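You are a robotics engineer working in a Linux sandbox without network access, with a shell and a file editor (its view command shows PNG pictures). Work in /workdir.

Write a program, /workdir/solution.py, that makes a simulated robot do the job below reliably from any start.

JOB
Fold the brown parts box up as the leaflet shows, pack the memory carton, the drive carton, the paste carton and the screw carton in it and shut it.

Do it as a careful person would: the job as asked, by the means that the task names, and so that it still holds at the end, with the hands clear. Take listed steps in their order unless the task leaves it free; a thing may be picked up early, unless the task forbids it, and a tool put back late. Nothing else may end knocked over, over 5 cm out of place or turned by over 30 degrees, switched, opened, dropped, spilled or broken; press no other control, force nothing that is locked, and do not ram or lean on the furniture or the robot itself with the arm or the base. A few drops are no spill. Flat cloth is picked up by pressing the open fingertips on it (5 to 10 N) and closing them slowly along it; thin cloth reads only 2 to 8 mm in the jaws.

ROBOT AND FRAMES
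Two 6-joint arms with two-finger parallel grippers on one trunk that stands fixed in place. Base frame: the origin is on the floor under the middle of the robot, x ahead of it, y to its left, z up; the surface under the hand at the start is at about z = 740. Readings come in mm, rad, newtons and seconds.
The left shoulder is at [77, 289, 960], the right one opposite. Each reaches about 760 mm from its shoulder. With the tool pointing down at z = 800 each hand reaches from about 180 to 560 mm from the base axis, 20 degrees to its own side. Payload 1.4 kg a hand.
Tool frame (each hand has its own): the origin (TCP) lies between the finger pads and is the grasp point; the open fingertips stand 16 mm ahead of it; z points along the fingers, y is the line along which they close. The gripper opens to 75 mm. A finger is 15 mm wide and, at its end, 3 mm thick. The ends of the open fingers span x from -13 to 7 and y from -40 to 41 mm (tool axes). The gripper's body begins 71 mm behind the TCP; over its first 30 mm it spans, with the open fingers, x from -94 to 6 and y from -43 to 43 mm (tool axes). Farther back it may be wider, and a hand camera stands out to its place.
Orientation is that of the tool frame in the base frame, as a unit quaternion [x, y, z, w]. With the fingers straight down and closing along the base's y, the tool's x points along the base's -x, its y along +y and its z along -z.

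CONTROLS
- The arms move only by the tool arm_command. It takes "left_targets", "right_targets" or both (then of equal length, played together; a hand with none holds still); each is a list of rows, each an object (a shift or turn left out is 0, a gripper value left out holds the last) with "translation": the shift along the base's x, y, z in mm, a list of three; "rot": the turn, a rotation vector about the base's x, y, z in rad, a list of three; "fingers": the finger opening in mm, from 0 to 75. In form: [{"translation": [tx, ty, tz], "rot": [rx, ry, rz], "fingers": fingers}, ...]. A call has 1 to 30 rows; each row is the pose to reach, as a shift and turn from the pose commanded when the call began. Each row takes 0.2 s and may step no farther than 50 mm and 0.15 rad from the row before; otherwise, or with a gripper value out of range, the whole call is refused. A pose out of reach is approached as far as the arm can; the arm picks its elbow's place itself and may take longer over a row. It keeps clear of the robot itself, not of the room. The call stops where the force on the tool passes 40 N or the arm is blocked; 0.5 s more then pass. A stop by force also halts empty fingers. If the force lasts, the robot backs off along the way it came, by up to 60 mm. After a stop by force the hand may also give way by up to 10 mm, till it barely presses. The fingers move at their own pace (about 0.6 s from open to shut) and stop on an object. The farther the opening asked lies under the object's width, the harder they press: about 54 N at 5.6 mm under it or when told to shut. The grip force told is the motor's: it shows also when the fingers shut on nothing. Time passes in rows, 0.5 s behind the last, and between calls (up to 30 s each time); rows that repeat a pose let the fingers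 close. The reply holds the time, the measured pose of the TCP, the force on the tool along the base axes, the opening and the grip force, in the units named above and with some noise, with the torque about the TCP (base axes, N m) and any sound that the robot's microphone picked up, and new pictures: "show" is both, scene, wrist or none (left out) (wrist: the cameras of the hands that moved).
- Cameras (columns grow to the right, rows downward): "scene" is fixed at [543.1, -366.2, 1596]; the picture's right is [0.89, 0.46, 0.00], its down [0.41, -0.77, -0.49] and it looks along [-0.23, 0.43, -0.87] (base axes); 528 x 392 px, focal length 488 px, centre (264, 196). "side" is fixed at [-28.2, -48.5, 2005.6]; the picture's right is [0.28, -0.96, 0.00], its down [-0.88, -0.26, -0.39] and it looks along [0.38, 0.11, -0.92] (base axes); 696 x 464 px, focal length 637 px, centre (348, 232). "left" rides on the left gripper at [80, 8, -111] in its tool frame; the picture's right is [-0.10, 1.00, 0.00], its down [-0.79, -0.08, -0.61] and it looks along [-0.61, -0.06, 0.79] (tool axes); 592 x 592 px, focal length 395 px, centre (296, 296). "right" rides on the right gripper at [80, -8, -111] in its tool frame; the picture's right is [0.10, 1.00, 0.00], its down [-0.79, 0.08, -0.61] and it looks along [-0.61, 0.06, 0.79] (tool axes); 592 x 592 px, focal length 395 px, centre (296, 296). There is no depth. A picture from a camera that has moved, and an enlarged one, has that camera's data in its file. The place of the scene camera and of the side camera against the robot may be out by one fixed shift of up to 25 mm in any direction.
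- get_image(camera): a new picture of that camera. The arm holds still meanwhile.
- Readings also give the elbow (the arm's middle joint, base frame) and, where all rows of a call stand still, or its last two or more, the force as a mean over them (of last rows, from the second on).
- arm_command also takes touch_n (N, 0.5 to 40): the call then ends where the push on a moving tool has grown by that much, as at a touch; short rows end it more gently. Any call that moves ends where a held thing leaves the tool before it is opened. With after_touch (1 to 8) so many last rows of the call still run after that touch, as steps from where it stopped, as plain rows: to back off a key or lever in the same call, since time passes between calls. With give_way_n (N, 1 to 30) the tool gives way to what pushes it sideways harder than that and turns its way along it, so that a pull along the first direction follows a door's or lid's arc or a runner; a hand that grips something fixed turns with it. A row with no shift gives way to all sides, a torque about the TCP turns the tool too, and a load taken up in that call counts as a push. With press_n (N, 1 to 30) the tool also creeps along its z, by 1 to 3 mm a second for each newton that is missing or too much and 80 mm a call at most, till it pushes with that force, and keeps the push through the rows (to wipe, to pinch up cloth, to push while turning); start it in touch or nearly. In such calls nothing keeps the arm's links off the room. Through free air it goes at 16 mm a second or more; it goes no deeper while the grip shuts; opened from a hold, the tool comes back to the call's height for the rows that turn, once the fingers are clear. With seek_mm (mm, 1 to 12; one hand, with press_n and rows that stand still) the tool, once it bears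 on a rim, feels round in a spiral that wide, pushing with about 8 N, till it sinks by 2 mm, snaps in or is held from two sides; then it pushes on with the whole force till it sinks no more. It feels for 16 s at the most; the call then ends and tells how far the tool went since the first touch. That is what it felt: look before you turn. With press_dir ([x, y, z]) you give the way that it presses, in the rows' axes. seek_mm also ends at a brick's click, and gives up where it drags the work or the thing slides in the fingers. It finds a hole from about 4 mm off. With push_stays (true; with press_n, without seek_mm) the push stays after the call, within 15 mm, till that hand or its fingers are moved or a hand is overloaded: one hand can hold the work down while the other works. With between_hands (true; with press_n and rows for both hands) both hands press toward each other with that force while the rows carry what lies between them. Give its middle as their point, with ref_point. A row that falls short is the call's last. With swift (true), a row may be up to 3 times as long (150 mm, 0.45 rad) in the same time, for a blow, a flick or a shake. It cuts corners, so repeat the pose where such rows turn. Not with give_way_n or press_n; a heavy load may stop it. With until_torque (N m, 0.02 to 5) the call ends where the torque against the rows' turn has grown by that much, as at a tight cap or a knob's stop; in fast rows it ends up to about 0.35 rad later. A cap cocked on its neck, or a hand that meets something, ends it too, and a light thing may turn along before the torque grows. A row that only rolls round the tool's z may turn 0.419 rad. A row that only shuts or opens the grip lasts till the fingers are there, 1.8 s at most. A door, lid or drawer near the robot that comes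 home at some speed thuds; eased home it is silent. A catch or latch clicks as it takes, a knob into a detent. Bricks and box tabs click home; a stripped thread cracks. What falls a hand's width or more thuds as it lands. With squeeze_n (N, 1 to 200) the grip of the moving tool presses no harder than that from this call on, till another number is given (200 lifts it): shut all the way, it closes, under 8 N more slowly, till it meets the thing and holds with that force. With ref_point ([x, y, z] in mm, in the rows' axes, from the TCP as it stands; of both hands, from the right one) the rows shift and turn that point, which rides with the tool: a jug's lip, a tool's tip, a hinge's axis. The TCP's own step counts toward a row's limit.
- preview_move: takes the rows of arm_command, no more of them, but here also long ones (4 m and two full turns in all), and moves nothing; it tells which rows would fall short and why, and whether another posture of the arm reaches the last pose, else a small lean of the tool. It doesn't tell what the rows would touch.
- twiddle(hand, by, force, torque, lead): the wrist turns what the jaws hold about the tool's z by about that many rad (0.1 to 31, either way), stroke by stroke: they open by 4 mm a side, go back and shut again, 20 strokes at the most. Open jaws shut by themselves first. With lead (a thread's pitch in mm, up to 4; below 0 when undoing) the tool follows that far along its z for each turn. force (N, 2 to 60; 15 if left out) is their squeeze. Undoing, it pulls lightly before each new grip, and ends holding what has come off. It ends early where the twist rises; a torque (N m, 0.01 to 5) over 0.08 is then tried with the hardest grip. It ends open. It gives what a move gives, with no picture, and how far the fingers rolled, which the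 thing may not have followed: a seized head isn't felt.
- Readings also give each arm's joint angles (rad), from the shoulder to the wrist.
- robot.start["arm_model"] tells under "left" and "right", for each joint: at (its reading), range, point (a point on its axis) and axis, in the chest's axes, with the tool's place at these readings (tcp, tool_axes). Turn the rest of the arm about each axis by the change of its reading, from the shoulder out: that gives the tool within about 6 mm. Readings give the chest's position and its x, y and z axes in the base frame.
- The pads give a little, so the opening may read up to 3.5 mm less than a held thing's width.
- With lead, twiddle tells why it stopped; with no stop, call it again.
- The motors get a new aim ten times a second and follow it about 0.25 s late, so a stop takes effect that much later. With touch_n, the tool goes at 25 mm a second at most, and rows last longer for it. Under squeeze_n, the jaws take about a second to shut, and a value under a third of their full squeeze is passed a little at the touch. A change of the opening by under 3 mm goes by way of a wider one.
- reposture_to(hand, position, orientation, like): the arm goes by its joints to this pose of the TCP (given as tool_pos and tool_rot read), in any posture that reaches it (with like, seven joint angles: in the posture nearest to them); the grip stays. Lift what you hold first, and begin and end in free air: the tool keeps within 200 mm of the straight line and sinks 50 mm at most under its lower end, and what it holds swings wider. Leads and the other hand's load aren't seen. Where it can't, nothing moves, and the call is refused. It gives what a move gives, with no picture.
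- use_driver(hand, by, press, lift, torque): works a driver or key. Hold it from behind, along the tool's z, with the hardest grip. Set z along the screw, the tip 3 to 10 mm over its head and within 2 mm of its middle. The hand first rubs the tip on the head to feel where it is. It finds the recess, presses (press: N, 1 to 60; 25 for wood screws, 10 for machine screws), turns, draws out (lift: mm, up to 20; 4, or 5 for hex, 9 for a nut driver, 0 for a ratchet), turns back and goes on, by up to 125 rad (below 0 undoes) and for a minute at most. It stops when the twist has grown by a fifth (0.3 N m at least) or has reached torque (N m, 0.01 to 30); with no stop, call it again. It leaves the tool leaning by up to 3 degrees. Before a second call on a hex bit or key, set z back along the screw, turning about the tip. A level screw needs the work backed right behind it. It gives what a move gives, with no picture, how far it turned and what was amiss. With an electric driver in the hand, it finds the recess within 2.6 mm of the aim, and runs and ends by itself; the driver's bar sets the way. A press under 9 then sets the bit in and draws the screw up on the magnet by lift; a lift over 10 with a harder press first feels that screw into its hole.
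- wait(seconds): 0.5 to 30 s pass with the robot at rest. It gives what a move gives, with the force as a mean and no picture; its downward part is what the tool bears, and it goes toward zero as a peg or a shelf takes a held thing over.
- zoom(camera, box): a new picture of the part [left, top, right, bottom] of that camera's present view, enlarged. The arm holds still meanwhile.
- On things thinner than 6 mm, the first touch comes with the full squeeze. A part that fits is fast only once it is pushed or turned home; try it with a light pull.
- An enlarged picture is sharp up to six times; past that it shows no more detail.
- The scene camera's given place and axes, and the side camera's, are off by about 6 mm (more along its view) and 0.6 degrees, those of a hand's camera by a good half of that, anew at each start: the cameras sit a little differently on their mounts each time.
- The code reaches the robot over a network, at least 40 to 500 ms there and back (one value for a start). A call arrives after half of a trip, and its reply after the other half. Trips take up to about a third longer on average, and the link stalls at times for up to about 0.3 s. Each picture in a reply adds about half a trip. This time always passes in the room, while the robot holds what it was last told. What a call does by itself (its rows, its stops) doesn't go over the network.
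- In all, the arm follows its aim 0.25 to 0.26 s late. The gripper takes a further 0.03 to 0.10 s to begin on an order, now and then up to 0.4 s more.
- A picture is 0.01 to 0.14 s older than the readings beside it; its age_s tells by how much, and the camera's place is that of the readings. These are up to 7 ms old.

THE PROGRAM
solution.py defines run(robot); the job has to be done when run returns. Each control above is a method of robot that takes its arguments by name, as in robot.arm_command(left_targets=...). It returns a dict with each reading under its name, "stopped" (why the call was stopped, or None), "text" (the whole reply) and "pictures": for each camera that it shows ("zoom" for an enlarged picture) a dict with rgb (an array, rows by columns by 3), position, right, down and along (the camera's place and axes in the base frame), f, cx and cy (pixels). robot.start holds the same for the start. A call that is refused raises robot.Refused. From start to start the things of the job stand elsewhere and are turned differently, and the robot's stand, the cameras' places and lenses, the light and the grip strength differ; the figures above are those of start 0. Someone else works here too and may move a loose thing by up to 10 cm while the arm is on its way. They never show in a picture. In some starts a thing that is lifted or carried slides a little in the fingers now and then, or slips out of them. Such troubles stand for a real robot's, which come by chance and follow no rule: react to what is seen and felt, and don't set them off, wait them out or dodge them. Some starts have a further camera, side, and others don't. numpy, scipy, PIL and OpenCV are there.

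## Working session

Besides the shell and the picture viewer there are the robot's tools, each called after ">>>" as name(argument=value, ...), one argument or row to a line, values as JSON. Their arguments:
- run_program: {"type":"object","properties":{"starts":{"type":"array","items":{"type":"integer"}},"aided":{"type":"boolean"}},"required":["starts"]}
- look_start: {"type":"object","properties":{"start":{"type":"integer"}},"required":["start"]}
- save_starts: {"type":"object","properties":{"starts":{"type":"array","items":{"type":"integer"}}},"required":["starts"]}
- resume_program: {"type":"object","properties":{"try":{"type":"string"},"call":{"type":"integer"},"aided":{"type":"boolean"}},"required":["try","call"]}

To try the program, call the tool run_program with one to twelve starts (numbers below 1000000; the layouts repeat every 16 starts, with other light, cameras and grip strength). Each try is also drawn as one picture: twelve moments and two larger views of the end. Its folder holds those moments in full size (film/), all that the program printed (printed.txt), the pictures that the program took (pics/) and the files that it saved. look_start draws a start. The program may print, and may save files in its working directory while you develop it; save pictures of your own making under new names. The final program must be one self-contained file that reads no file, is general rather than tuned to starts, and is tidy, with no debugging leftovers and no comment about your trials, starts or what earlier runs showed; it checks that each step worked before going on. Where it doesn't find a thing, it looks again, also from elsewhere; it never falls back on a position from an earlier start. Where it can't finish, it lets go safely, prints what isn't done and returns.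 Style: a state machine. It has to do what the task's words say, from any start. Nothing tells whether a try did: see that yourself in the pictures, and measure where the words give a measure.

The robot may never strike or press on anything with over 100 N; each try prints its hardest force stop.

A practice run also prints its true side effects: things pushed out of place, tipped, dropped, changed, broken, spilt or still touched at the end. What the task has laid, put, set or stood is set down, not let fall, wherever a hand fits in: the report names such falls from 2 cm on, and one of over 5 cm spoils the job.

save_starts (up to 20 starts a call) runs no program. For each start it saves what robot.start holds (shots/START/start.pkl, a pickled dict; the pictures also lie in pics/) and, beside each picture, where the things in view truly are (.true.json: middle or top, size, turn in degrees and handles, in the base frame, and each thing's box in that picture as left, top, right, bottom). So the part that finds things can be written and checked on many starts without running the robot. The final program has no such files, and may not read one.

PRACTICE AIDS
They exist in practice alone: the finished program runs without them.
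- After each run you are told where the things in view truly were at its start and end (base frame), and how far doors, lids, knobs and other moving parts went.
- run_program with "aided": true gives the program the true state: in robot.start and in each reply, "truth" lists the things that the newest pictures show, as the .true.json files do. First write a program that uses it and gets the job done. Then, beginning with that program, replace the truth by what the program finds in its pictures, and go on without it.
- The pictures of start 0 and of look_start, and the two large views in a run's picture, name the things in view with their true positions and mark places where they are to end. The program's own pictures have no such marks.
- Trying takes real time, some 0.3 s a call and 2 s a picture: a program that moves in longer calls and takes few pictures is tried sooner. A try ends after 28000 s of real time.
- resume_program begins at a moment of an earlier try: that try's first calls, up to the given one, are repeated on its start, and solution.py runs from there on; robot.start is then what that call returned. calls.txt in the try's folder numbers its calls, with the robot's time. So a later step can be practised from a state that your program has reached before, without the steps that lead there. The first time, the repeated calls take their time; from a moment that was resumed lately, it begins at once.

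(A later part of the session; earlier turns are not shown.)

>>> run_program(
  starts=[64,65,66,67,70,73,78],
  aided=true,
)

```text
start 64: the program ran to its end; ended at 984 s after 531 calls; force stops 0; side effects: none; picture: runs/074_start64/film.png
truly, at the start (base frame, mm): brown parts box middle [424.0, 154.0, 741.0], turned 2.0 degrees; memory carton middle [430.0, -137.0, 749.0], turned -165.0 degrees; brown parts box inside top [424.0, 155.0, 743.0], turned 2.0 degrees; drive carton middle [450.0, -212.0, 749.0], turned 9.0 degrees; paste carton middle [544.0, -87.0, 750.0], turned -18.0 degrees; screw carton middle [625.0, -134.0, 750.0], turned -144.0 degrees; brown parts box left side middle [313.0, 150.0, 741.0], turned to 0.0 degrees (shut 90.0, open 0.0); brown parts box left front ear middle [316.0, 53.0, 742.0], turned to 0.0 degrees (shut 90.0, open 0.0); brown parts box front wall middle [427.0, 57.0, 742.0], turned to 0.0 degrees (shut 90.0, open 0.0); brown parts box left back ear middle [310.0, 246.0, 741.0], turned to 0.0 degrees (shut 90.0, open 0.0); brown parts box wall top middle [427.0, 29.0, 742.0], turned to 0.0 degrees (shut 90.0, open 0.0); brown parts box inner wall middle [428.0, 2.0, 742.0], turned to 0.0 degrees (shut 90.0, open 0.0); brown parts box back wall middle [421.0, 250.0, 742.0], turned to 0.0 degrees (shut 90.0, open 0.0); brown parts box right side middle [535.0, 157.0, 741.0], turned to 0.0 degrees (shut 90.0, open 0.0); yellow tray middle [355.0, -330.0, 752.0], turned -90.0 degrees; brown parts box right front ear middle [538.0, 60.0, 742.0], turned to -0.0 degrees (shut 90.0, open 0.0)
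truly, at the end (base frame, mm): brown parts box middle [400.0, 57.0, 741.0], turned -2.0 degrees; memory carton middle [431.0, 80.0, 752.0], turned 178.0 degrees; brown parts box inside top [400.0, 58.0, 743.0], turned -2.0 degrees; drive carton middle [360.0, 87.0, 752.0], turned 88.0 degrees; paste carton middle [372.0, 31.0, 753.0], turned -3.0 degrees; screw carton middle [442.0, 27.0, 753.0], turned -93.0 degrees; brown parts box wall top middle [397.0, -12.0, 791.0], turned to 81.8 degrees (shut 90.0, open 0.0); brown parts box left front ear middle [340.0, -9.0, 766.0], turned to 89.6 degrees (shut 90.0, open 0.0); brown parts box front wall middle [397.0, -15.0, 766.0], turned to 89.5 degrees (shut 90.0, open 0.0); brown parts box lid flap middle [398.0, -3.0, 770.0], turned to 87.1 degrees (shut 90.0, open 0.0); brown parts box inner wall middle [398.0, -8.0, 767.0], turned to 97.3 degrees (shut 90.0, open 0.0); brown parts box left back ear middle [344.0, 128.0, 766.0], turned to 89.6 degrees (shut 90.0, open 0.0); brown parts box back wall middle [403.0, 129.0, 766.0], turned to 87.5 degrees (shut 90.0, open 0.0); brown parts box lid middle [401.0, 64.0, 790.0], turned to 92.5 degrees (shut 90.0, open 0.0); brown parts box left lid wing middle [320.0, 64.0, 772.0], turned to 96.1 degrees (shut 90.0, open 0.0); brown parts box right front ear middle [455.0, -14.0, 766.0], turned to 89.6 degrees (shut 90.0, open 0.0)
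truly, parts that move: brown parts box left side turns from 90 (shut) to 0 (open) degrees: 0 at the start, 0 to 147 on the way, 89.2 at the end; brown parts box left front ear turns from 90 (shut) to 0 (open) degrees: 0 at the start, -28.9 to 151.7 on the way, 89.6 at the end; brown parts box front wall turns from 90 (shut) to 0 (open) degrees: 0 at the start, -0.2 to 90.5 on the way, 89.5 at the end; brown parts box left back ear turns from 90 (shut) to 0 (open) degrees: 0 at the start, -26.4 to 157.3 on the way, 89.6 at the end; brown parts box wall top turns from 90 (shut) to 0 (open) degrees: 0 at the start, 0 to 98.1 on the way, 81.8 at the end; brown parts box inner wall turns from 90 (shut) to 0 (open) degrees: 0 at the start, 0 to 103.7 on the way, 97.3 at the end; brown parts box back wall turns from 90 (shut) to 0 (open) degrees: 0 at the start, -0.2 to 90.5 on the way, 87.5 at the end; brown parts box right side turns from 90 (shut) to 0 (open) degrees: 0 at the start, -0.3 to 147.4 on the way, 89.2 at the end

start 65: the program ran to its end; ended at 1101 s after 595 calls; force stops 0; side effects: none; picture: runs/074_start65/film.png
truly, at the start (base frame, mm): brown parts box middle [425.0, 198.0, 741.0], turned -12.0 degrees; memory carton middle [630.0, -162.0, 749.0], turned 116.0 degrees; brown parts box inside top [425.0, 200.0, 743.0], turned -12.0 degrees; drive carton middle [386.0, -157.0, 749.0], turned -82.0 degrees; paste carton middle [380.0, -68.0, 750.0], turned 5.0 degrees; screw carton middle [463.0, -50.0, 750.0], turned -73.0 degrees; brown parts box left front ear middle [296.0, 126.0, 741.0], turned to -0.0 degrees (shut 90.0, open 0.0); brown parts box left side middle [316.0, 221.0, 741.0], turned to 0.0 degrees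 (shut 90.0, open 0.0); brown parts box front wall middle [405.0, 104.0, 741.0], turned to -0.0 degrees (shut 90.0, open 0.0); brown parts box wall top middle [399.0, 76.0, 741.0], turned to -0.0 degrees (shut 90.0, open 0.0); brown parts box inner wall middle [393.0, 50.0, 741.0], turned to -0.0 degrees (shut 90.0, open 0.0); brown parts box left back ear middle [336.0, 315.0, 741.0], turned to 0.0 degrees (shut 90.0, open 0.0); yellow tray middle [355.0, -280.0, 752.0], turned -90.0 degrees; brown parts box back wall middle [445.0, 292.0, 741.0], turned to -0.0 degrees (shut 90.0, open 0.0); brown parts box right front ear middle [513.0, 79.0, 741.0], turned to -0.0 degrees (shut 90.0, open 0.0); brown parts box right side middle [533.0, 175.0, 741.0], turned to 0.0 degrees (shut 90.0, open 0.0)
truly, at the end (base frame, mm): brown parts box middle [393.0, 47.0, 741.0], turned -1.0 degrees; memory carton middle [421.0, 72.0, 752.0], turned -2.0 degrees; drive carton middle [351.0, 77.0, 752.0], turned -91.0 degrees; paste carton middle [364.0, 21.0, 753.0], turned -1.0 degrees; screw carton middle [435.0, 17.0, 753.0], turned -92.0 degrees; brown parts box wall top middle [391.0, -22.0, 791.0], turned to 80.8 degrees (shut 90.0, open 0.0); brown parts box left front ear middle [333.0, -20.0, 766.0], turned to 89.6 degrees (shut 90.0, open 0.0); brown parts box front wall middle [391.0, -25.0, 766.0], turned to 89.5 degrees (shut 90.0, open 0.0); brown parts box left back ear middle [335.0, 117.0, 766.0], turned to 89.7 degrees (shut 90.0, open 0.0); brown parts box inner wall middle [391.0, -18.0, 767.0], turned to 98.2 degrees (shut 90.0, open 0.0); brown parts box lid flap middle [391.0, -13.0, 769.0], turned to 86.6 degrees (shut 90.0, open 0.0); brown parts box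 back wall middle [395.0, 119.0, 766.0], turned to 87.5 degrees (shut 90.0, open 0.0); brown parts box lid middle [393.0, 54.0, 790.0], turned to 93.1 degrees (shut 90.0, open 0.0); brown parts box left lid wing middle [313.0, 53.0, 771.0], turned to 96.1 degrees (shut 90.0, open 0.0); brown parts box left side middle [306.0, 49.0, 766.0], turned to 89.3 degrees (shut 90.0, open 0.0); yellow tray middle [355.0, -280.0, 752.0], turned -90.0 degrees
truly, parts that move: brown parts box left front ear turns from 90 (shut) to 0 (open) degrees: -0 at the start, -28.9 to 152.4 on the way, 89.6 at the end; brown parts box left side turns from 90 (shut) to 0 (open) degrees: 0 at the start, 0 to 147 on the way, 89.3 at the end; brown parts box front wall turns from 90 (shut) to 0 (open) degrees: -0 at the start, -0.6 to 90.5 on the way, 89.5 at the end; brown parts box wall top turns from 90 (shut) to 0 (open) degrees: -0 at the start, -0.1 to 98.1 on the way, 80.8 at the end; brown parts box inner wall turns from 90 (shut) to 0 (open) degrees: -0 at the start, -0 to 110.4 on the way, 98.2 at the end; brown parts box left back ear turns from 90 (shut) to 0 (open) degrees: 0 at the start, -25.5 to 156.6 on the way, 89.7 at the end; brown parts box back wall turns from 90 (shut) to 0 (open) degrees: -0 at the start, -0.5 to 90.5 on the way, 87.5 at the end; brown parts box right front ear turns from 90 (shut) to 0 (open) degrees: -0 at the start, -28.3 to 156.7 on the way, 89.6 at the end

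start 66: the program ran to its end; ended at 1011 s after 577 calls; force stops 0; side effects: none; picture: runs/074_start66/film.png
truly, at the start (base frame, mm): brown parts box middle [378.0, 143.0, 741.0], turned 19.0 degrees; memory carton middle [578.0, -169.0, 749.0], turned 20.0 degrees; brown parts box inside top [377.0, 144.0, 743.0], turned 19.0 degrees; drive carton middle [388.0, -111.0, 749.0], turned 96.0 degrees; paste carton middle [465.0, -85.0, 750.0], turned -100.0 degrees; screw carton middle [533.0, -63.0, 750.0], turned 158.0 degrees; brown parts box left side middle [273.0, 106.0, 741.0], turned to -0.0 degrees (shut 90.0, open 0.0); brown parts box left front ear middle [305.0, 14.0, 741.0], turned to -0.0 degrees (shut 90.0, open 0.0); brown parts box front wall middle [409.0, 52.0, 741.0], turned to -0.0 degrees (shut 90.0, open 0.0); brown parts box left back ear middle [241.0, 197.0, 741.0], turned to 0.0 degrees (shut 90.0, open 0.0); brown parts box wall top middle [419.0, 26.0, 741.0], turned to -0.0 degrees (shut 90.0, open 0.0); brown parts box back wall middle [346.0, 234.0, 741.0], turned to -0.0 degrees (shut 90.0, open 0.0); brown parts box inner wall middle [428.0, 0.0, 741.0], turned to -0.0 degrees (shut 90.0, open 0.0); brown parts box right side middle [483.0, 180.0, 741.0], turned to -0.0 degrees (shut 90.0, open 0.0); brown parts box right front ear middle [515.0, 87.0, 741.0], turned to -0.0 degrees (shut 90.0, open 0.0); brown parts box left lid wing middle [220.0, 289.0, 741.0], turned to 0.0 degrees (shut 90.0, open 0.0)
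truly, at the end (base frame, mm): brown parts box middle [399.0, 49.0, 741.0], turned -3.0 degrees; memory carton middle [426.0, 73.0, 752.0], turned -3.0 degrees; brown parts box inside top [399.0, 50.0, 743.0], turned -3.0 degrees; drive carton middle [358.0, 79.0, 752.0], turned 87.0 degrees; paste carton middle [374.0, 23.0, 753.0], turned 177.0 degrees; screw carton middle [441.0, 17.0, 753.0], turned -93.0 degrees; brown parts box wall top middle [396.0, -20.0, 791.0], turned to 81.1 degrees (shut 90.0, open 0.0); brown parts box left front ear middle [339.0, -17.0, 766.0], turned to 89.6 degrees (shut 90.0, open 0.0); brown parts box front wall middle [396.0, -23.0, 766.0], turned to 89.5 degrees (shut 90.0, open 0.0); brown parts box left back ear middle [343.0, 120.0, 766.0], turned to 89.6 degrees (shut 90.0, open 0.0); brown parts box lid flap middle [396.0, -12.0, 770.0], turned to 86.8 degrees (shut 90.0, open 0.0); brown parts box inner wall middle [396.0, -16.0, 767.0], turned to 97.9 degrees (shut 90.0, open 0.0); brown parts box back wall middle [403.0, 121.0, 766.0], turned to 87.5 degrees (shut 90.0, open 0.0); brown parts box lid middle [400.0, 56.0, 790.0], turned to 92.8 degrees (shut 90.0, open 0.0); brown parts box left lid wing middle [320.0, 57.0, 772.0], turned to 96.1 degrees (shut 90.0, open 0.0); brown parts box right front ear middle [454.0, -22.0, 766.0], turned to 89.6 degrees (shut 90.0, open 0.0)
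truly, parts that move: brown parts box left side turns from 90 (shut) to 0 (open) degrees: -0 at the start, -0 to 147.3 on the way, 89.3 at the end; brown parts box left front ear turns from 90 (shut) to 0 (open) degrees: -0 at the start, -30.3 to 153 on the way, 89.6 at the end; brown parts box front wall turns from 90 (shut) to 0 (open) degrees: -0 at the start, -0.3 to 90.5 on the way, 89.5 at the end; brown parts box left back ear turns from 90 (shut) to 0 (open) degrees: 0 at the start, -26.6 to 157.6 on the way, 89.6 at the end; brown parts box wall top turns from 90 (shut) to 0 (open) degrees: -0 at the start, -0.1 to 98.1 on the way, 81.1 at the end; brown parts box back wall turns from 90 (shut) to 0 (open) degrees: -0 at the start, -0.9 to 90.5 on the way, 87.5 at the end; brown parts box inner wall turns from 90 (shut) to 0 (open) degrees: -0 at the start, -0 to 106 on the way, 97.9 at the end; brown parts box right side turns from 90 (shut) to 0 (open) degrees: -0 at the start, -0 to 148.6 on the way, 89.3 at the end

start 67: the program ran to its end; ended at 995 s after 534 calls; force stops 0; side effects: none; picture: runs/074_start67/film.png
truly, at the start (base frame, mm): brown parts box middle [459.0, 149.0, 741.0], turned -1.0 degrees; memory carton middle [562.0, -151.0, 749.0], turned 95.0 degrees; brown parts box inside top [459.0, 151.0, 743.0], turned -1.0 degrees; drive carton middle [674.0, -203.0, 749.0], turned 27.0 degrees; paste carton middle [597.0, -272.0, 750.0], turned 3.0 degrees; screw carton middle [416.0, -141.0, 750.0], turned 48.0 degrees; thumb screw middle [433.0, -440.0, 789.0], turned -90.0 degrees; brown parts box left front ear middle [346.0, 53.0, 741.0], turned to -0.0 degrees (shut 90.0, open 0.0); brown parts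 box left side middle [347.0, 151.0, 741.0], turned to -0.0 degrees (shut 90.0, open 0.0); thumb screw middle [433.0, -600.0, 789.0], turned -90.0 degrees; red shroud middle [475.0, -520.0, 787.0], turned -90.0 degrees; black fan middle [475.0, -484.0, 775.0], turned -90.0 degrees; brown parts box left back ear middle [349.0, 247.0, 741.0], turned to 0.0 degrees (shut 90.0, open 0.0); black fan middle [475.0, -556.0, 775.0], turned -90.0 degrees; graphics card middle [471.0, -517.0, 766.0], turned -90.0 degrees; thumb screw middle [517.0, -440.0, 789.0], turned -90.0 degrees
truly, at the end (base frame, mm): brown parts box middle [439.0, 59.0, 741.0], turned -2.0 degrees; memory carton middle [468.0, 84.0, 752.0], turned -2.0 degrees; brown parts box inside top [440.0, 61.0, 743.0], turned -2.0 degrees; drive carton middle [400.0, 91.0, 752.0], turned 88.0 degrees; paste carton middle [409.0, 34.0, 753.0], turned -2.0 degrees; screw carton middle [483.0, 33.0, 753.0], turned 88.0 degrees; brown parts box wall top middle [437.0, -9.0, 791.0], turned to 80.4 degrees (shut 90.0, open 0.0); brown parts box left back ear middle [383.0, 130.0, 766.0], turned to 89.7 degrees (shut 90.0, open 0.0); brown parts box front wall middle [437.0, -12.0, 766.0], turned to 89.5 degrees (shut 90.0, open 0.0); brown parts box lid flap middle [437.0, -1.0, 770.0], turned to 87.1 degrees (shut 90.0, open 0.0); brown parts box inner wall middle [437.0, -5.0, 767.0], turned to 98.7 degrees (shut 90.0, open 0.0); brown parts box back wall middle [442.0, 132.0, 766.0], turned to 87.5 degrees (shut 90.0, open 0.0); brown parts box left lid wing middle [359.0, 66.0, 772.0], turned to 95.5 degrees (shut 90.0, open 0.0); brown parts box left side middle [353.0, 63.0, 766.0], turned to 89.2 degrees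 (shut 90.0, open 0.0); brown parts box lid middle [440.0, 66.0, 790.0], turned to 92.6 degrees (shut 90.0, open 0.0); brown parts box right front ear middle [494.0, -11.0, 766.0], turned to 89.6 degrees (shut 90.0, open 0.0)
truly, parts that move: brown parts box left front ear turns from 90 (shut) to 0 (open) degrees: -0 at the start, -30.9 to 151.1 on the way, 89.6 at the end; brown parts box left side turns from 90 (shut) to 0 (open) degrees: -0 at the start, -0 to 147.4 on the way, 89.2 at the end; brown parts box left back ear turns from 90 (shut) to 0 (open) degrees: 0 at the start, -27.7 to 158.3 on the way, 89.7 at the end; brown parts box inner wall turns from 90 (shut) to 0 (open) degrees: 0 at the start, -0.1 to 103 on the way, 98.7 at the end; brown parts box wall top turns from 90 (shut) to 0 (open) degrees: -0 at the start, -0 to 98.1 on the way, 80.4 at the end; brown parts box front wall turns from 90 (shut) to 0 (open) degrees: -0 at the start, -0.3 to 90.5 on the way, 89.5 at the end; brown parts box back wall turns from 90 (shut) to 0 (open) degrees: -0 at the start, -0.9 to 90.5 on the way, 87.5 at the end; brown parts box left lid wing turns from 90 (shut) to 0 (open) degrees: 0 at the start, 0 to 163 on the way, 95.5 at the end

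start 70: the program ran to its end; ended at 1099 s after 588 calls; force stops 0; side effects: none; picture: runs/074_start70/film.png
truly, at the start (base frame, mm): brown parts box middle [504.0, 215.0, 741.0], turned -1.0 degrees; memory carton middle [578.0, -2.0, 749.0], turned -85.0 degrees; brown parts box inside top [504.0, 217.0, 743.0], turned -1.0 degrees; drive carton middle [429.0, -104.0, 749.0], turned 42.0 degrees; paste carton middle [681.0, -44.0, 750.0], turned 170.0 degrees; screw carton middle [702.0, -162.0, 750.0], turned 10.0 degrees; brown parts box left side middle [393.0, 217.0, 741.0], turned to 0.0 degrees (shut 90.0, open 0.0); brown parts box left front ear middle [391.0, 120.0, 741.0], turned to -0.0 degrees (shut 90.0, open 0.0); brown parts box left back ear middle [395.0, 313.0, 741.0], turned to 0.0 degrees (shut 90.0, open 0.0); brown parts box front wall middle [502.0, 119.0, 741.0], turned to -0.0 degrees (shut 90.0, open 0.0); brown parts box wall top middle [502.0, 91.0, 741.0], turned to -0.0 degrees (shut 90.0, open 0.0); brown parts box inner wall middle [501.0, 64.0, 741.0], turned to -0.0 degrees (shut 90.0, open 0.0); brown parts box back wall middle [506.0, 312.0, 741.0], turned to -0.0 degrees (shut 90.0, open 0.0); yellow tray middle [455.0, -230.0, 752.0], turned -90.0 degrees; thumb screw middle [433.0, -340.0, 789.0], turned -90.0 degrees; brown parts box left lid wing middle [407.0, 407.0, 741.0], turned to 0.0 degrees (shut 90.0, open 0.0)
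truly, at the end (base frame, mm): brown parts box middle [438.0, 48.0, 741.0], turned -2.0 degrees; memory carton middle [469.0, 73.0, 752.0], turned 178.0 degrees; brown parts box inside top [438.0, 50.0, 743.0], turned -2.0 degrees; drive carton middle [398.0, 76.0, 752.0], turned 88.0 degrees; paste carton middle [409.0, 24.0, 756.0], turned 179.0 degrees; screw carton middle [479.0, 21.0, 753.0], turned 87.0 degrees; brown parts box wall top middle [435.0, -20.0, 791.0], turned to 81.4 degrees (shut 90.0, open 0.0); brown parts box left front ear middle [378.0, -18.0, 766.0], turned to 89.6 degrees (shut 90.0, open 0.0); brown parts box left back ear middle [381.0, 119.0, 766.0], turned to 89.6 degrees (shut 90.0, open 0.0); brown parts box front wall middle [435.0, -24.0, 766.0], turned to 89.5 degrees (shut 90.0, open 0.0); brown parts box lid flap middle [436.0, -12.0, 770.0], turned to 87.0 degrees (shut 90.0, open 0.0); brown parts box inner wall middle [436.0, -17.0, 767.0], turned to 97.7 degrees (shut 90.0, open 0.0); brown parts box left lid wing middle [358.0, 55.0, 772.0], turned to 96.8 degrees (shut 90.0, open 0.0); brown parts box left side middle [351.0, 51.0, 766.0], turned to 89.2 degrees (shut 90.0, open 0.0); brown parts box lid middle [438.0, 55.0, 790.0], turned to 92.6 degrees (shut 90.0, open 0.0); brown parts box back wall middle [440.0, 121.0, 766.0], turned to 87.5 degrees (shut 90.0, open 0.0)
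truly, parts that move: brown parts box left side turns from 90 (shut) to 0 (open) degrees: 0 at the start, -0.1 to 147.1 on the way, 89.2 at the end; brown parts box left front ear turns from 90 (shut) to 0 (open) degrees: -0 at the start, -29.7 to 152 on the way, 89.6 at the end; brown parts box left back ear turns from 90 (shut) to 0 (open) degrees: 0 at the start, -25.8 to 155 on the way, 89.6 at the end; brown parts box front wall turns from 90 (shut) to 0 (open) degrees: -0 at the start, -0.3 to 90.5 on the way, 89.5 at the end; brown parts box wall top turns from 90 (shut) to 0 (open) degrees: -0 at the start, -0 to 98.1 on the way, 81.4 at the end; brown parts box inner wall turns from 90 (shut) to 0 (open) degrees: -0 at the start, -0 to 99.9 on the way, 97.7 at the end; brown parts box back wall turns from 90 (shut) to 0 (open) degrees: -0 at the start, -0.7 to 90.5 on the way, 87.5 at the end; brown parts box left lid wing turns from 90 (shut) to 0 (open) degrees: 0 at the start, 0 to 167.9 on the way, 96.8 at the end

start 73: the program ran to its end; ended at 1134 s after 664 calls; force stops 0; side effects: none; picture: runs/074_start73/film.png
truly, at the start (base frame, mm): brown parts box middle [435.0, 215.0, 741.0], turned 8.0 degrees; memory carton middle [308.0, 13.0, 749.0], turned 118.0 degrees; brown parts box inside top [434.0, 217.0, 743.0], turned 8.0 degrees; drive carton middle [399.0, -25.0, 749.0], turned -86.0 degrees; paste carton middle [490.0, -35.0, 750.0], turned -128.0 degrees; screw carton middle [554.0, -127.0, 750.0], turned 116.0 degrees; thumb screw middle [333.0, -450.0, 789.0], turned -90.0 degrees; thumb screw middle [417.0, -450.0, 789.0], turned -90.0 degrees; black fan middle [375.0, -406.0, 775.0], turned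 -90.0 degrees; red shroud middle [375.0, -370.0, 787.0], turned -90.0 degrees; graphics card middle [371.0, -367.0, 766.0], turned -90.0 degrees; brown parts box left side middle [325.0, 200.0, 741.0], turned to 0.0 degrees (shut 90.0, open 0.0); black fan middle [375.0, -334.0, 775.0], turned -90.0 degrees; brown parts box left front ear middle [338.0, 104.0, 741.0], turned to -0.0 degrees (shut 90.0, open 0.0); brown parts box front wall middle [448.0, 120.0, 741.0], turned to -0.0 degrees (shut 90.0, open 0.0); thumb screw middle [333.0, -290.0, 789.0], turned -90.0 degrees
truly, at the end (base frame, mm): brown parts box middle [402.0, 57.0, 741.0], turned -1.0 degrees; memory carton middle [428.0, 79.0, 752.0], turned 0.0 degrees; brown parts box inside top [402.0, 59.0, 743.0], turned -1.0 degrees; drive carton middle [360.0, 87.0, 752.0], turned -91.0 degrees; paste carton middle [375.0, 32.0, 753.0], turned -1.0 degrees; screw carton middle [443.0, 28.0, 753.0], turned 88.0 degrees; brown parts box wall top middle [401.0, -11.0, 791.0], turned to 80.4 degrees (shut 90.0, open 0.0); brown parts box left front ear middle [343.0, -10.0, 766.0], turned to 89.6 degrees (shut 90.0, open 0.0); yellow tray middle [355.0, -180.0, 752.0], turned -90.0 degrees; brown parts box front wall middle [401.0, -15.0, 766.0], turned to 89.5 degrees (shut 90.0, open 0.0); brown parts box left back ear middle [345.0, 127.0, 766.0], turned to 89.6 degrees (shut 90.0, open 0.0); brown parts box inner wall middle [401.0, -8.0, 767.0], turned to 98.7 degrees (shut 90.0, open 0.0); brown parts box lid flap middle [401.0, -3.0, 769.0], turned to 86.8 degrees (shut 90.0, open 0.0); thumb screw middle [333.0, -290.0, 789.0], turned -90.0 degrees; brown parts box back wall middle [404.0, 130.0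, 766.0], turned to 87.5 degrees (shut 90.0, open 0.0); brown parts box left lid wing middle [322.0, 63.0, 772.0], turned to 95.8 degrees (shut 90.0, open 0.0)
truly, parts that move: brown parts box left side turns from 90 (shut) to 0 (open) degrees: 0 at the start, 0 to 146.7 on the way, 89.3 at the end; brown parts box left front ear turns from 90 (shut) to 0 (open) degrees: -0 at the start, -27.9 to 154.5 on the way, 89.6 at the end; brown parts box front wall turns from 90 (shut) to 0 (open) degrees: -0 at the start, -0.3 to 90.5 on the way, 89.5 at the end; brown parts box wall top turns from 90 (shut) to 0 (open) degrees: -0 at the start, -0.1 to 98 on the way, 80.4 at the end; brown parts box left back ear turns from 90 (shut) to 0 (open) degrees: 0 at the start, -25.9 to 155.5 on the way, 89.6 at the end; brown parts box back wall turns from 90 (shut) to 0 (open) degrees: -0 at the start, -0.9 to 90.5 on the way, 87.5 at the end; brown parts box inner wall turns from 90 (shut) to 0 (open) degrees: -0 at the start, -0 to 110.1 on the way, 98.7 at the end; brown parts box left lid wing turns from 90 (shut) to 0 (open) degrees: 0 at the start, 0 to 163.5 on the way, 95.8 at the end

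start 78: the program ran to its end; ended at 1066 s after 563 calls; force stops 0; side effects: none; picture: runs/074_start78/film.png
truly, at the start (base frame, mm): brown parts box middle [393.0, 107.0, 741.0], turned 16.0 degrees; memory carton middle [365.0, -139.0, 749.0], turned -69.0 degrees; brown parts box inside top [392.0, 108.0, 743.0], turned 16.0 degrees; drive carton middle [461.0, -161.0, 749.0], turned -144.0 degrees; paste carton middle [653.0, -88.0, 750.0], turned -156.0 degrees; screw carton middle [567.0, -104.0, 750.0], turned 167.0 degrees; brown parts box left back ear middle [259.0, 167.0, 741.0], turned to 0.0 degrees (shut 90.0, open 0.0); brown parts box left side middle [286.0, 75.0, 741.0], turned to 0.0 degrees (shut 90.0, open 0.0); brown parts box back wall middle [365.0, 199.0, 741.0], turned to -0.0 degrees (shut 90.0, open 0.0); brown parts box left lid wing middle [242.0, 261.0, 741.0], turned to 0.0 degrees (shut 90.0, open 0.0); brown parts box lid middle [340.0, 286.0, 741.0], turned to -0.0 degrees (shut 90.0, open 0.0); brown parts box left front ear middle [314.0, -18.0, 741.0], turned to -0.0 degrees (shut 90.0, open 0.0); brown parts box front wall middle [420.0, 14.0, 741.0], turned to -0.0 degrees (shut 90.0, open 0.0); yellow tray middle [355.0, -280.0, 752.0], turned -90.0 degrees; brown parts box right back ear middle [472.0, 230.0, 741.0], turned to 0.0 degrees (shut 90.0, open 0.0); brown parts box right side middle [499.0, 138.0, 741.0], turned to 0.0 degrees (shut 90.0, open 0.0)
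truly, at the end (base frame, mm): brown parts box middle [401.0, 57.0, 741.0], turned -2.0 degrees; memory carton middle [434.0, 81.0, 752.0], turned 178.0 degrees; brown parts box inside top [401.0, 59.0, 743.0], turned -2.0 degrees; drive carton middle [362.0, 89.0, 752.0], turned -91.0 degrees; paste carton middle [374.0, 32.0, 753.0], turned 178.0 degrees; screw carton middle [444.0, 26.0, 753.0], turned -93.0 degrees; brown parts box wall top middle [399.0, -11.0, 791.0], turned to 82.7 degrees (shut 90.0, open 0.0); brown parts box left front ear middle [341.0, -9.0, 766.0], turned to 89.6 degrees (shut 90.0, open 0.0); brown parts box front wall middle [399.0, -15.0, 766.0], turned to 89.5 degrees (shut 90.0, open 0.0); brown parts box lid flap middle [399.0, -3.0, 770.0], turned to 87.1 degrees (shut 90.0, open 0.0); brown parts box inner wall middle [399.0, -8.0, 767.0], turned to 96.4 degrees (shut 90.0, open 0.0); brown parts box left back ear middle [344.0, 127.0, 766.0], turned to 89.6 degrees (shut 90.0, open 0.0); brown parts box back wall middle [404.0, 130.0, 766.0], turned to 87.5 degrees (shut 90.0, open 0.0); brown parts box lid middle [401.0, 64.0, 790.0], turned to 92.6 degrees (shut 90.0, open 0.0); brown parts box left lid wing middle [321.0, 64.0, 772.0], turned to 96.5 degrees (shut 90.0, open 0.0); brown parts box right front ear middle [456.0, -13.0, 766.0], turned to 89.6 degrees (shut 90.0, open 0.0)
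truly, parts that move: brown parts box left back ear turns from 90 (shut) to 0 (open) degrees: 0 at the start, -25.4 to 156.2 on the way, 89.6 at the end; brown parts box left side turns from 90 (shut) to 0 (open) degrees: 0 at the start, 0 to 146.9 on the way, 89.2 at the end; brown parts box back wall turns from 90 (shut) to 0 (open) degrees: -0 at the start, -0.5 to 90.6 on the way, 87.5 at the end; brown parts box left lid wing turns from 90 (shut) to 0 (open) degrees: 0 at the start, 0 to 164.7 on the way, 96.5 at the end; brown parts box lid turns from 90 (shut) to 0 (open) degrees: -0 at the start, -2.8 to 92.6 on the way, 92.6 at the end; brown parts box left front ear turns from 90 (shut) to 0 (open) degrees: -0 at the start, -28.4 to 149.2 on the way, 89.6 at the end; brown parts box front wall turns from 90 (shut) to 0 (open) degrees: -0 at the start, -0.2 to 90.5 on the way, 89.5 at the end; brown parts box right back ear turns from 90 (shut) to 0 (open) degrees: 0 at the start, -30.2 to 158.8 on the way, 89.6 at the end
```

```bash
cd /workdir; cp -r src src_074; cat src/[a-z]_*.py > good_074.py; ./sum.sh 074; for s in 64 65 66 67 70 73 78; do echo "== $s"; grep -h "^ c\|While" runs/074_start$s/log.txt | sed 's/ true / /; s/^ c//' | tail -n +6 | tr '\n' ';' | cut -c1-1500; echo; done
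```

```text
== 074_start64 45fi:@422,146,2 56la:@397,148,-1 93me: 107lo:WT6~3 122lo:LS10 134lo: 148lo:RS8,@394,146,-0 166ra:LS87,LF-13,LB-11 184ra:RS88,RF-14,RB-13 200fo:LS79,LB90 216fo:RS79,RB90 232fo:LF90~88 248fo:RF88 270ra:LS88,RS88,LF92~87,FW28 [!#281 stopped in row 3 (right hand): the held thing left the tool; the commanded] [!#282 heard: click, click] 297ro:LF80~90,RF82,FW90,WT79,IW98 308br:LF90,RF90,@397,50,-0 325lo:LW10~13 339lo:RW11 353lo:FL12 371cr:LW96 389cr:RW100 407cr:FL57 424ra:BW25~29,LID4~-1 [!#430 the right forearm leant on something, up to 11 N] [!#432 the right forearm leant on something, up to 7 N] 439ra:BW39,LID22,FL52 457pa: 475pa: 493pa:~(-0,3,-0) 511pa: 531sh:LB84~90,RB80,BW90~88,LID90,FL55~87,LW111~96,RW107,~(0,3,0) [The box is folded, packed and shut.] [mem 237 cpu 48.702676176] 983 s q 0.45 0.58
== 074_start65 44fi:@425,201,-12 62cl: 73la:@399,156,-12 89la:@398,152,-5 105la:@395,151,-2 141me: 155lo:WT4~2 171lo:WT10~3,IW0~7 186lo:LS8 200lo:RS8,RB0~0 218ra:LS88,LF-13,LB-10 236ra:RS88,RF-12,RB-12 252fo:LS80,LB90 268fo:RS78,RB90 284fo:LF93~88 300fo:RF92 322ra:LS88,RS88,FW27,WT6,IW9 [!#338 heard: click, click] 346ro:LF82~90,RF84,FW89,WT43~80,IW94~98 357br:LF90,RF90,WT81,IW98,@394,53,-0 374lo:LW10~14 388lo:RW6 402lo:FL11 420cr:LW96 438cr:RW100~97 456cr:FL58 473ra:BW30~28 488ra:BW45,LID18,FL64~57 503pa: 521pa: 539pa: 557pa: 575pa: 595sh:LB74~90,RB78,BW90~88,LID90,FL61~87,LW107~96 [The box is folded, packed and shut.] [mem 239 cpu 50.824414546] 1100 s q 0.44 0.56
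== 074_start66 45fi:@380,146,20 63cl: 79la:@390,149,8 95la:@394,150,4 111la:@396,150,1 148me: 162lo:WT8~3,IW0~5 178lo:LS12~9,LF-3~0,LB-3~0 192lo:RS6,@391,153,2 210ra:LS88,LF-14,LB-11 228ra:RS88,RF-16,RB-14 244fo:LS79,LB90 260fo:RS80,RB90 276fo:LF90 292fo:RF92 314ra:LS89,RS89,FW29,IW8,WT0 [!#330 heard: click, click] 338ro:LF81~90,RF81,FW90,WT79,IW96 349br:LF90,RF90,@399,55,-0 364lo:LW8~10 378lo:RW8 392lo:FL12 410cr:LW96 428cr:RW98 446cr:FL60~58 463ra:BW30 [!#469 the right forearm leant on something, up to 5 N] 478ra:BW45,LID18 496pa:~(-0,3,-0) [W: the drive carton isn't where it was] 503pa:~(-0,3,-0) 521pa:~(-0,3,-0) 539pa:~(0,3,-0) 557pa:~(0,3,-0) 577sh:LB77~90,RB80,BW90~88,LID90,FL61~87,LW112~96,RW107 [The box is folded, packed and shut.] [mem 239 cpu 49.443338331] 1011 s q 0.44 0.58
== 074_start67 45fi:@458,148,-0 56la:@438,152,-1 92me: 106lo:WT8~4 123lo:LS14~11,LF-3~-0,LB-4~0 137lo:RS9 155ra:LS87,LF-14,LB-12,IW0~5 173ra:RS90~88,RF-17,RB-16 189fo:LS80,LB91,WT9~4 205fo:RS79,RB92 221fo:LF90~87 237fo:RF96 259ra:LS87,RS92,FW18~28,IW24~7 [!#270 stopped in row 3 (right hand): the held thing left the tool; the commanded] [!#276 heard: click, click] 286ro:LF81~90,RF104,FW91,WT81,IW98 297br:LF90,RF90,@436,57,-0 313lo:LW10 327lo:RW9 341lo: 355lo:FL10 373cr:LW96 391cr:RW101 409cr:FL61~58 426ra:BW28,LW104~96 441ra:BW42~46,LID21 459pa: 478pa: 496pa: 514pa: 534sh:LB79~90,RB80,BW90~88,LID90,FL61~87,LW115~96,~(1,3,0) [The box is folded, packed and shut.] [mem 230 cpu 47.757081806] 995 s q 0.35 0.54
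== 074_start70 45fi:@505,215,-1 60cl: 71la:@448,165,-4 87la:@438,152,-1 124me: 138lo:WT6~3 154lo:LS14~10,LB-3~0 168lo:RS11,@432,153,-1 186ra:LS87,LF-15,LB-12 204ra:RS88,RF-14,RB-12~-14 220fo:LS80,LB89 236fo:RS78,RB92 252fo:LF90~88 268fo:RF92 290ra:LS87,RS90,RF96,FW24,IW22~5,WT0 [!#301 heard: click, click] [!#301 stopped in row 3 (right hand): the held thing left the tool; the commanded] 317ro:LF81~90,RF83,FW90,WT66~80,IW100 328br:LF90,RF90,WT81,@435,50,-0 342lo:LW10 356lo:RW8 370lo:FL12 388cr:LW98 406cr:RW100 424cr:FL56 441ra:BW28 456ra:BW45,LID18 474pa: 492pa: [W: the paste carton isn't where it was put] 507pa: 535pa: 550pa:~(-1,3,0) 568pa: 588sh:LB84~90,RB76,BW90~88,LID90,FL56~87,LW109~97,RW115,~(-1,3,1) [The box is folded, packed and shut.] [mem 253 cpu 51.570459655] 1098 s q 0.40 0.59
== 074_start73 45fi:@436,211,8 63cl: 81cl: 99cl: 110la:@406,161,6 126la:@402,151,2 163me: 178lo:WT6 192lo:LS12 207lo:RS10 225ra:LS87,LF-12,LB-11 243ra:RS87,RF-13,RB-11~-13 259fo:LS81,LB89 275fo:RS78,RB90 291fo:LF92~89 307fo:RF93 329ra:LS87,RS89,FW21,IW22~5 [!#336 stopped in row 10 (right hand): the held thing left the tool; the commande] [!#346 heard: click, click] 356ro:LF82,RF82,FW89,WT68~80,IW71 367br:LF90,RF90,WT81,IW98,@401,58,-1 383lo:LW9~11 397lo:RW10 411lo:FL9 429cr:LW96 447cr:RW100 465cr:FL58~55 482ra:BW27 [!#488 the right forearm leant on something, up to 10 N] [!#490 the right forearm leant on something, up to 8 N] 497ra:BW41,LID21,FL48,~(-0,3,-1) 515pa: [W: the drive carton isn't where it was] 522pa: 540pa:~(-0,3,-1) 555pa: 574pa: 589pa: 607pa: 626pa: 644pa: 664sh:LB84~90,RB80,BW90~88,LID87,FL43~87,LW108~96,~(0,3,-0) [The box is folded, packed and shut.] [mem 241 cpu 57.794973751] 1134 s q 0.44 0.60
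== 074_start78 45fi:@391,100,17 56la:@395,146,18 72la:@395,149,6 88la:@395,149,2 126me: 140lo:WT8~3,IW0~5 154lo:LS7,LB0~0 169lo:RS10 187ra:LS88,LF-14,LB-12 205ra:RS88,RF-12,RB-12 221fo:LS80,LB90 237fo:RS79,RB92 253fo:LF90~86 269fo:RF93 291ra:LS88,RS88,FW28,WT4,IW9 [!#302 stopped in row 3 (right hand): the held thing left the tool; the commanded] [!#308 heard: click, click] 318ro:LF82~90,RF85,FW90,WT81,IW74~97 329br:LF90,RF90,IW98,@396,51,-0 343lo:LW0~3 357lo:LW10~13 371lo:RW8 385lo:FL10 403cr:LW96 421cr:RW100 439cr:FL59~55 456ra:BW28 [!#462 the right forearm leant on something, up to 5 N] 471ra:BW45,LID18 489pa: 507pa: 525pa: 543pa: 563sh:BW87,LID94,FL63~87,LW108~96 [The box is folded, packed and shut.] [mem 235 cpu 48.464422964] 1065 s q 0.42 0.55
== 64
#439 transfer memor to (426,72,-2) y-2 l20;#441 memor (424,-147,15) 0.7  (430,-137,749,-165,0); felt -2.3;#453 memor (430,73,178) 0.5  (429,79,752,178,0);#457 transfer drive to (356,79,88) y88 l20;#459 drive (443,-221,8) 0.4  (450,-212,749,9,0); felt -2.3;#471 drive (356,80,90) 0.6  (358,83,752,89,0);#475 transfer paste to (368,23,178) y-2 l10;#477 paste (539,-96,162) 0.8  (544,-87,750,-18,0); felt -2.8;#489 paste (371,24,177) 0.5  (371,30,753,-2,0);#493 transfer screw to (438,21,88) y88 l28;#495 screw (619,-146,36) 0.8  (625,-134,750,-144,0); felt -3.7;#507 screw (439,23,87) 1.1  (441,27,753,-93,0);

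== 65
#44 transfer screw to (439,-110,30) y30 l10;#46 screw (463,-45,108) 0.7  (463,-50,750,-73,0); felt -2.0;#58 screw (441,-109,32) 0.6  (442,-112,750,-150,0);#488 drag memor to (499,-200,116) y19 l25;#490 memor (626,-162,116) 0.5  (630,-162,749,116,0); felt -4.3;#499 memor (501,-200,116) 0.4  (505,-202,749,115,0);#503 transfer memor to (422,73,-2) y-2 l10;#505 memor (502,-199,116) 0.6  (505,-202,749,115,0); felt -3.0;#517 memor (422,77,178) 0.6  (422,71,752,-2,0);#521 transfer drive to (352,78,88) y88 l20;#523 drive (383,-153,98) 0.5  (386,-157,749,-82,0); felt -1.9;#535 drive (353,80,90) 0.7  (352,73,752,-92,0);#539 transfer paste to (364,24,-2) y-2 l10;#541 paste (377,-64,4) 0.6  (380,-68,750,5,0); felt -1.5;#553 paste (363,27,0) 0.5  (364,21,753,-1,0);#557 transfer screw to (434,22,88) y88 l10;#559 screw (439,-111,28) 0.5  (442,-112,750,-150,0); felt -2.3;#571 screw (437,21,87) 1.1  (435,17,753,-93,0);

== 66
#45 transfer paste to (443,-110,90) y90 l10;#47 paste (466,-85,80) 0.7  (465,-85,750,-100,0); felt -2.7;#59 paste (447,-112,92) 0.6  (444,-112,750,-90,0);#478 transfer memor to (430,75,-3) y-3 l20;#480 memor (574,-169,21) 0.9  (578,-169,749,20,0); felt -4.4;#492 memor (431,76,177) 0.6  (425,73,752,-3,0);#496 transfer drive to (359,81,87) y87 l20;#498 drive (383,-57,87) 0.6  (384,-55,749,88,0);While trying to pack the drive carton: the drive carton isn't where it was;#503 transfer drive to (359,81,87) y87 l20;#505 drive (383,-53,88) 0.8  (384,-55,749,88,0); felt -1.7;#517 drive (361,85,88) 0.4  (357,79,752,87,0);#521 transfer paste to (371,27,-3) y-3 l10;#523 paste (445,-112,90) 0.6  (444,-112,750,-90,0); felt -2.7;#535 paste (376,28,178) 0.4  (373,24,753,177,0);#539 transfer screw to (441,24,267) y87 l20;#541 screw (532,-61,158) 0.6  (533,-63,750,158,0); felt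 -3.3;#553 screw (444,23,87) 1.4  (440,17,753,-93,0);

== 67
#441 transfer memor to (465,79,-2) y-2 l28;#443 memor (562,-157,96) 0.8  (562,-151,749,95,0); felt -4.9;#455 memor (469,81,177) 0.7  (467,82,752,-3,0);#459 transfer drive to (396,87,88) y88 l35;#461 drive (667,-210,27) 0.7  (674,-203,749,27,0); felt -5.3;#474 drive (399,86,88) 0.7  (399,85,752,87,0);#478 transfer paste to (407,32,-2) y-2 l20;#480 paste (590,-277,3) 1.1  (597,-272,750,3,0); felt -5.1;#492 paste (410,31,177) 0.5  (408,33,753,-3,0);#496 transfer screw to (477,29,88) y88 l20;#498 screw (412,-147,48) 0.7  (416,-141,750,48,0); felt -3.2;#510 screw (481,30,88) 0.7  (481,31,753,87,0);

== 70
#45 drag memor to (507,-110,96) y35 l25;#47 memor (577,-7,94) 0.7  (578,-2,749,-85,0); felt -3.5;#56 memor (503,-107,98) 0.6  (507,-105,749,-84,0);#456 transfer memor to (464,70,-2) y-2 l20;#458 memor (506,-107,98) 0.7  (507,-105,749,-84,0); felt -3.4;#470 memor (470,71,177) 0.6  (468,71,752,178,0);#474 transfer drive to (395,74,88) y88 l20;#476 drive (425,-107,42) 0.4  (429,-104,749,42,0); felt -2.6;#488 drive (398,75,88) 0.6  (397,72,752,88,0);#492 drag paste to (591,-170,170) y27 l41;#494 paste (677,-50,170) 0.7  (681,-44,750,170,0); felt -3.6;#503 paste None 1.6  (650,-95,753,172,90);While trying to pack the paste carton: the paste carton isn't where it was put;#517 paste (644,-101,172) 1.2 (72,20,26) (650,-95,753,172,90);#517 screw (702,-163,10) 0.5  (702,-162,750,10,0);#517 transfer paste to (407,22,178) y-2 l35;#519 paste (643,-98,171) 1.2 (72,20,26) (650,-95,753,172,90); felt -3.8;#531 paste (409,24,0) 0.9  (408,23,756,179,90);#535 drag screw to (567,-170,10) y17 l41;#537 screw (696,-169,9) 0.8  (702,-162,750,10,0); felt -4.3;#546 screw (571,-170,10) 0.6  (574,-167,750,11,0);#550 transfer screw to (477,19,88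) y88 l20;#552 screw (569,-172,12) 0.8  (574,-167,750,11,0); felt -3.6;#564 screw (477,20,87) 0.5  (477,20,753,87,0);

== 73
#45 transfer paste to (455,-120,90) y90 l10;#47 paste (489,-39,52) 0.6  (490,-35,750,-128,0); felt -2.9;#59 paste (458,-124,90) 0.6  (456,-119,750,-91,0);#63 transfer drive to (395,-80,0) y-0 l10;#65 drive (398,-29,94) 0.3  (399,-25,749,-86,0); felt -1.2;#77 drive (398,-78,0) 0.3  (398,-75,749,180,0);#81 transfer memor to (311,-80,0) y-0 l10;#83 memor (308,10,118) 0.6  (308,13,749,118,0); felt -0.0;#95 memor (312,-78,0) 0.5  (312,-76,749,0,0);#497 transfer memor to (430,75,-2) y-2 l10;#499 memor (311,-81,178) 0.5  (312,-76,749,0,0); felt -0.8;#511 memor (427,75,178) 0.5  (426,77,752,-1,0);#515 transfer drive to (360,82,88) y88 l20;#517 drive (437,-43,177) 0.7  (440,-37,749,178,0);While trying to pack the drive carton: the drive carton isn't where it was;#522 transfer paste to (479,-250,180) y-0 l12;#524 paste (455,-126,90) 0.5  (456,-119,750,-91,0); felt -2.8;#536 paste (476,-250,2) 0.6  (479,-244,750,0,0);#540 drag drive to (563,-250,177) y-1 l12;#542 drive (439,-43,178) 0.3  (440,-37,749,178,0); felt -2.7;#551 drive (563,-246,3) 0.6  (565,-239,749,-178,0);#555 transfer drive to (360,81,88) y88 l20;#557 drive (560,-245,2) 0.6  (565,-239,749,-178,0); felt -3.6;#570 drive (361,83,88) 0.7  (360,85,752,-92,0);#574 drag paste to (539,-250,2) y-28 l12;#576 paste (475,-260,176) 0.7  (479,-253,750,-5,0); felt -3.3;#585 paste (492,-258,178) 0.5  (494,-252,750,-3,0);#589 transfer paste to (503,-280,270) y90 l12;#591 paste (503,-257,177) 0.3  (494,-252,750,-3,0); felt -2.5;#603 paste (

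== 78
#471 transfer memor to (426,72,-3) y-3 l20;#473 memor (361,-147,112) 0.6  (365,-139,749,-69,0); felt -1.6;#485 memor (431,73,177) 0.7  (431,78,752,176,0);#489 transfer drive to (356,77,87) y87 l20;#491 drive (453,-170,36) 0.5  (461,-161,749,-144,0); felt -3.2;#503 drive (359,79,88) 0.7  (360,81,752,-92,0);#507 transfer paste to (368,24,-3) y-3 l35;#509 paste (643,-100,26) 1.2  (653,-88,750,-156,0); felt -5.0;#521 paste (371,24,178) 0.5  (373,31,753,178,0);#525 transfer screw to (439,22,268) y88 l20;#527 screw (560,-113,168) 0.9  (567,-104,750,167,0); felt -3.8;#539 screw (441,21,87) 1.2  (443,24,753,-94,0);
```

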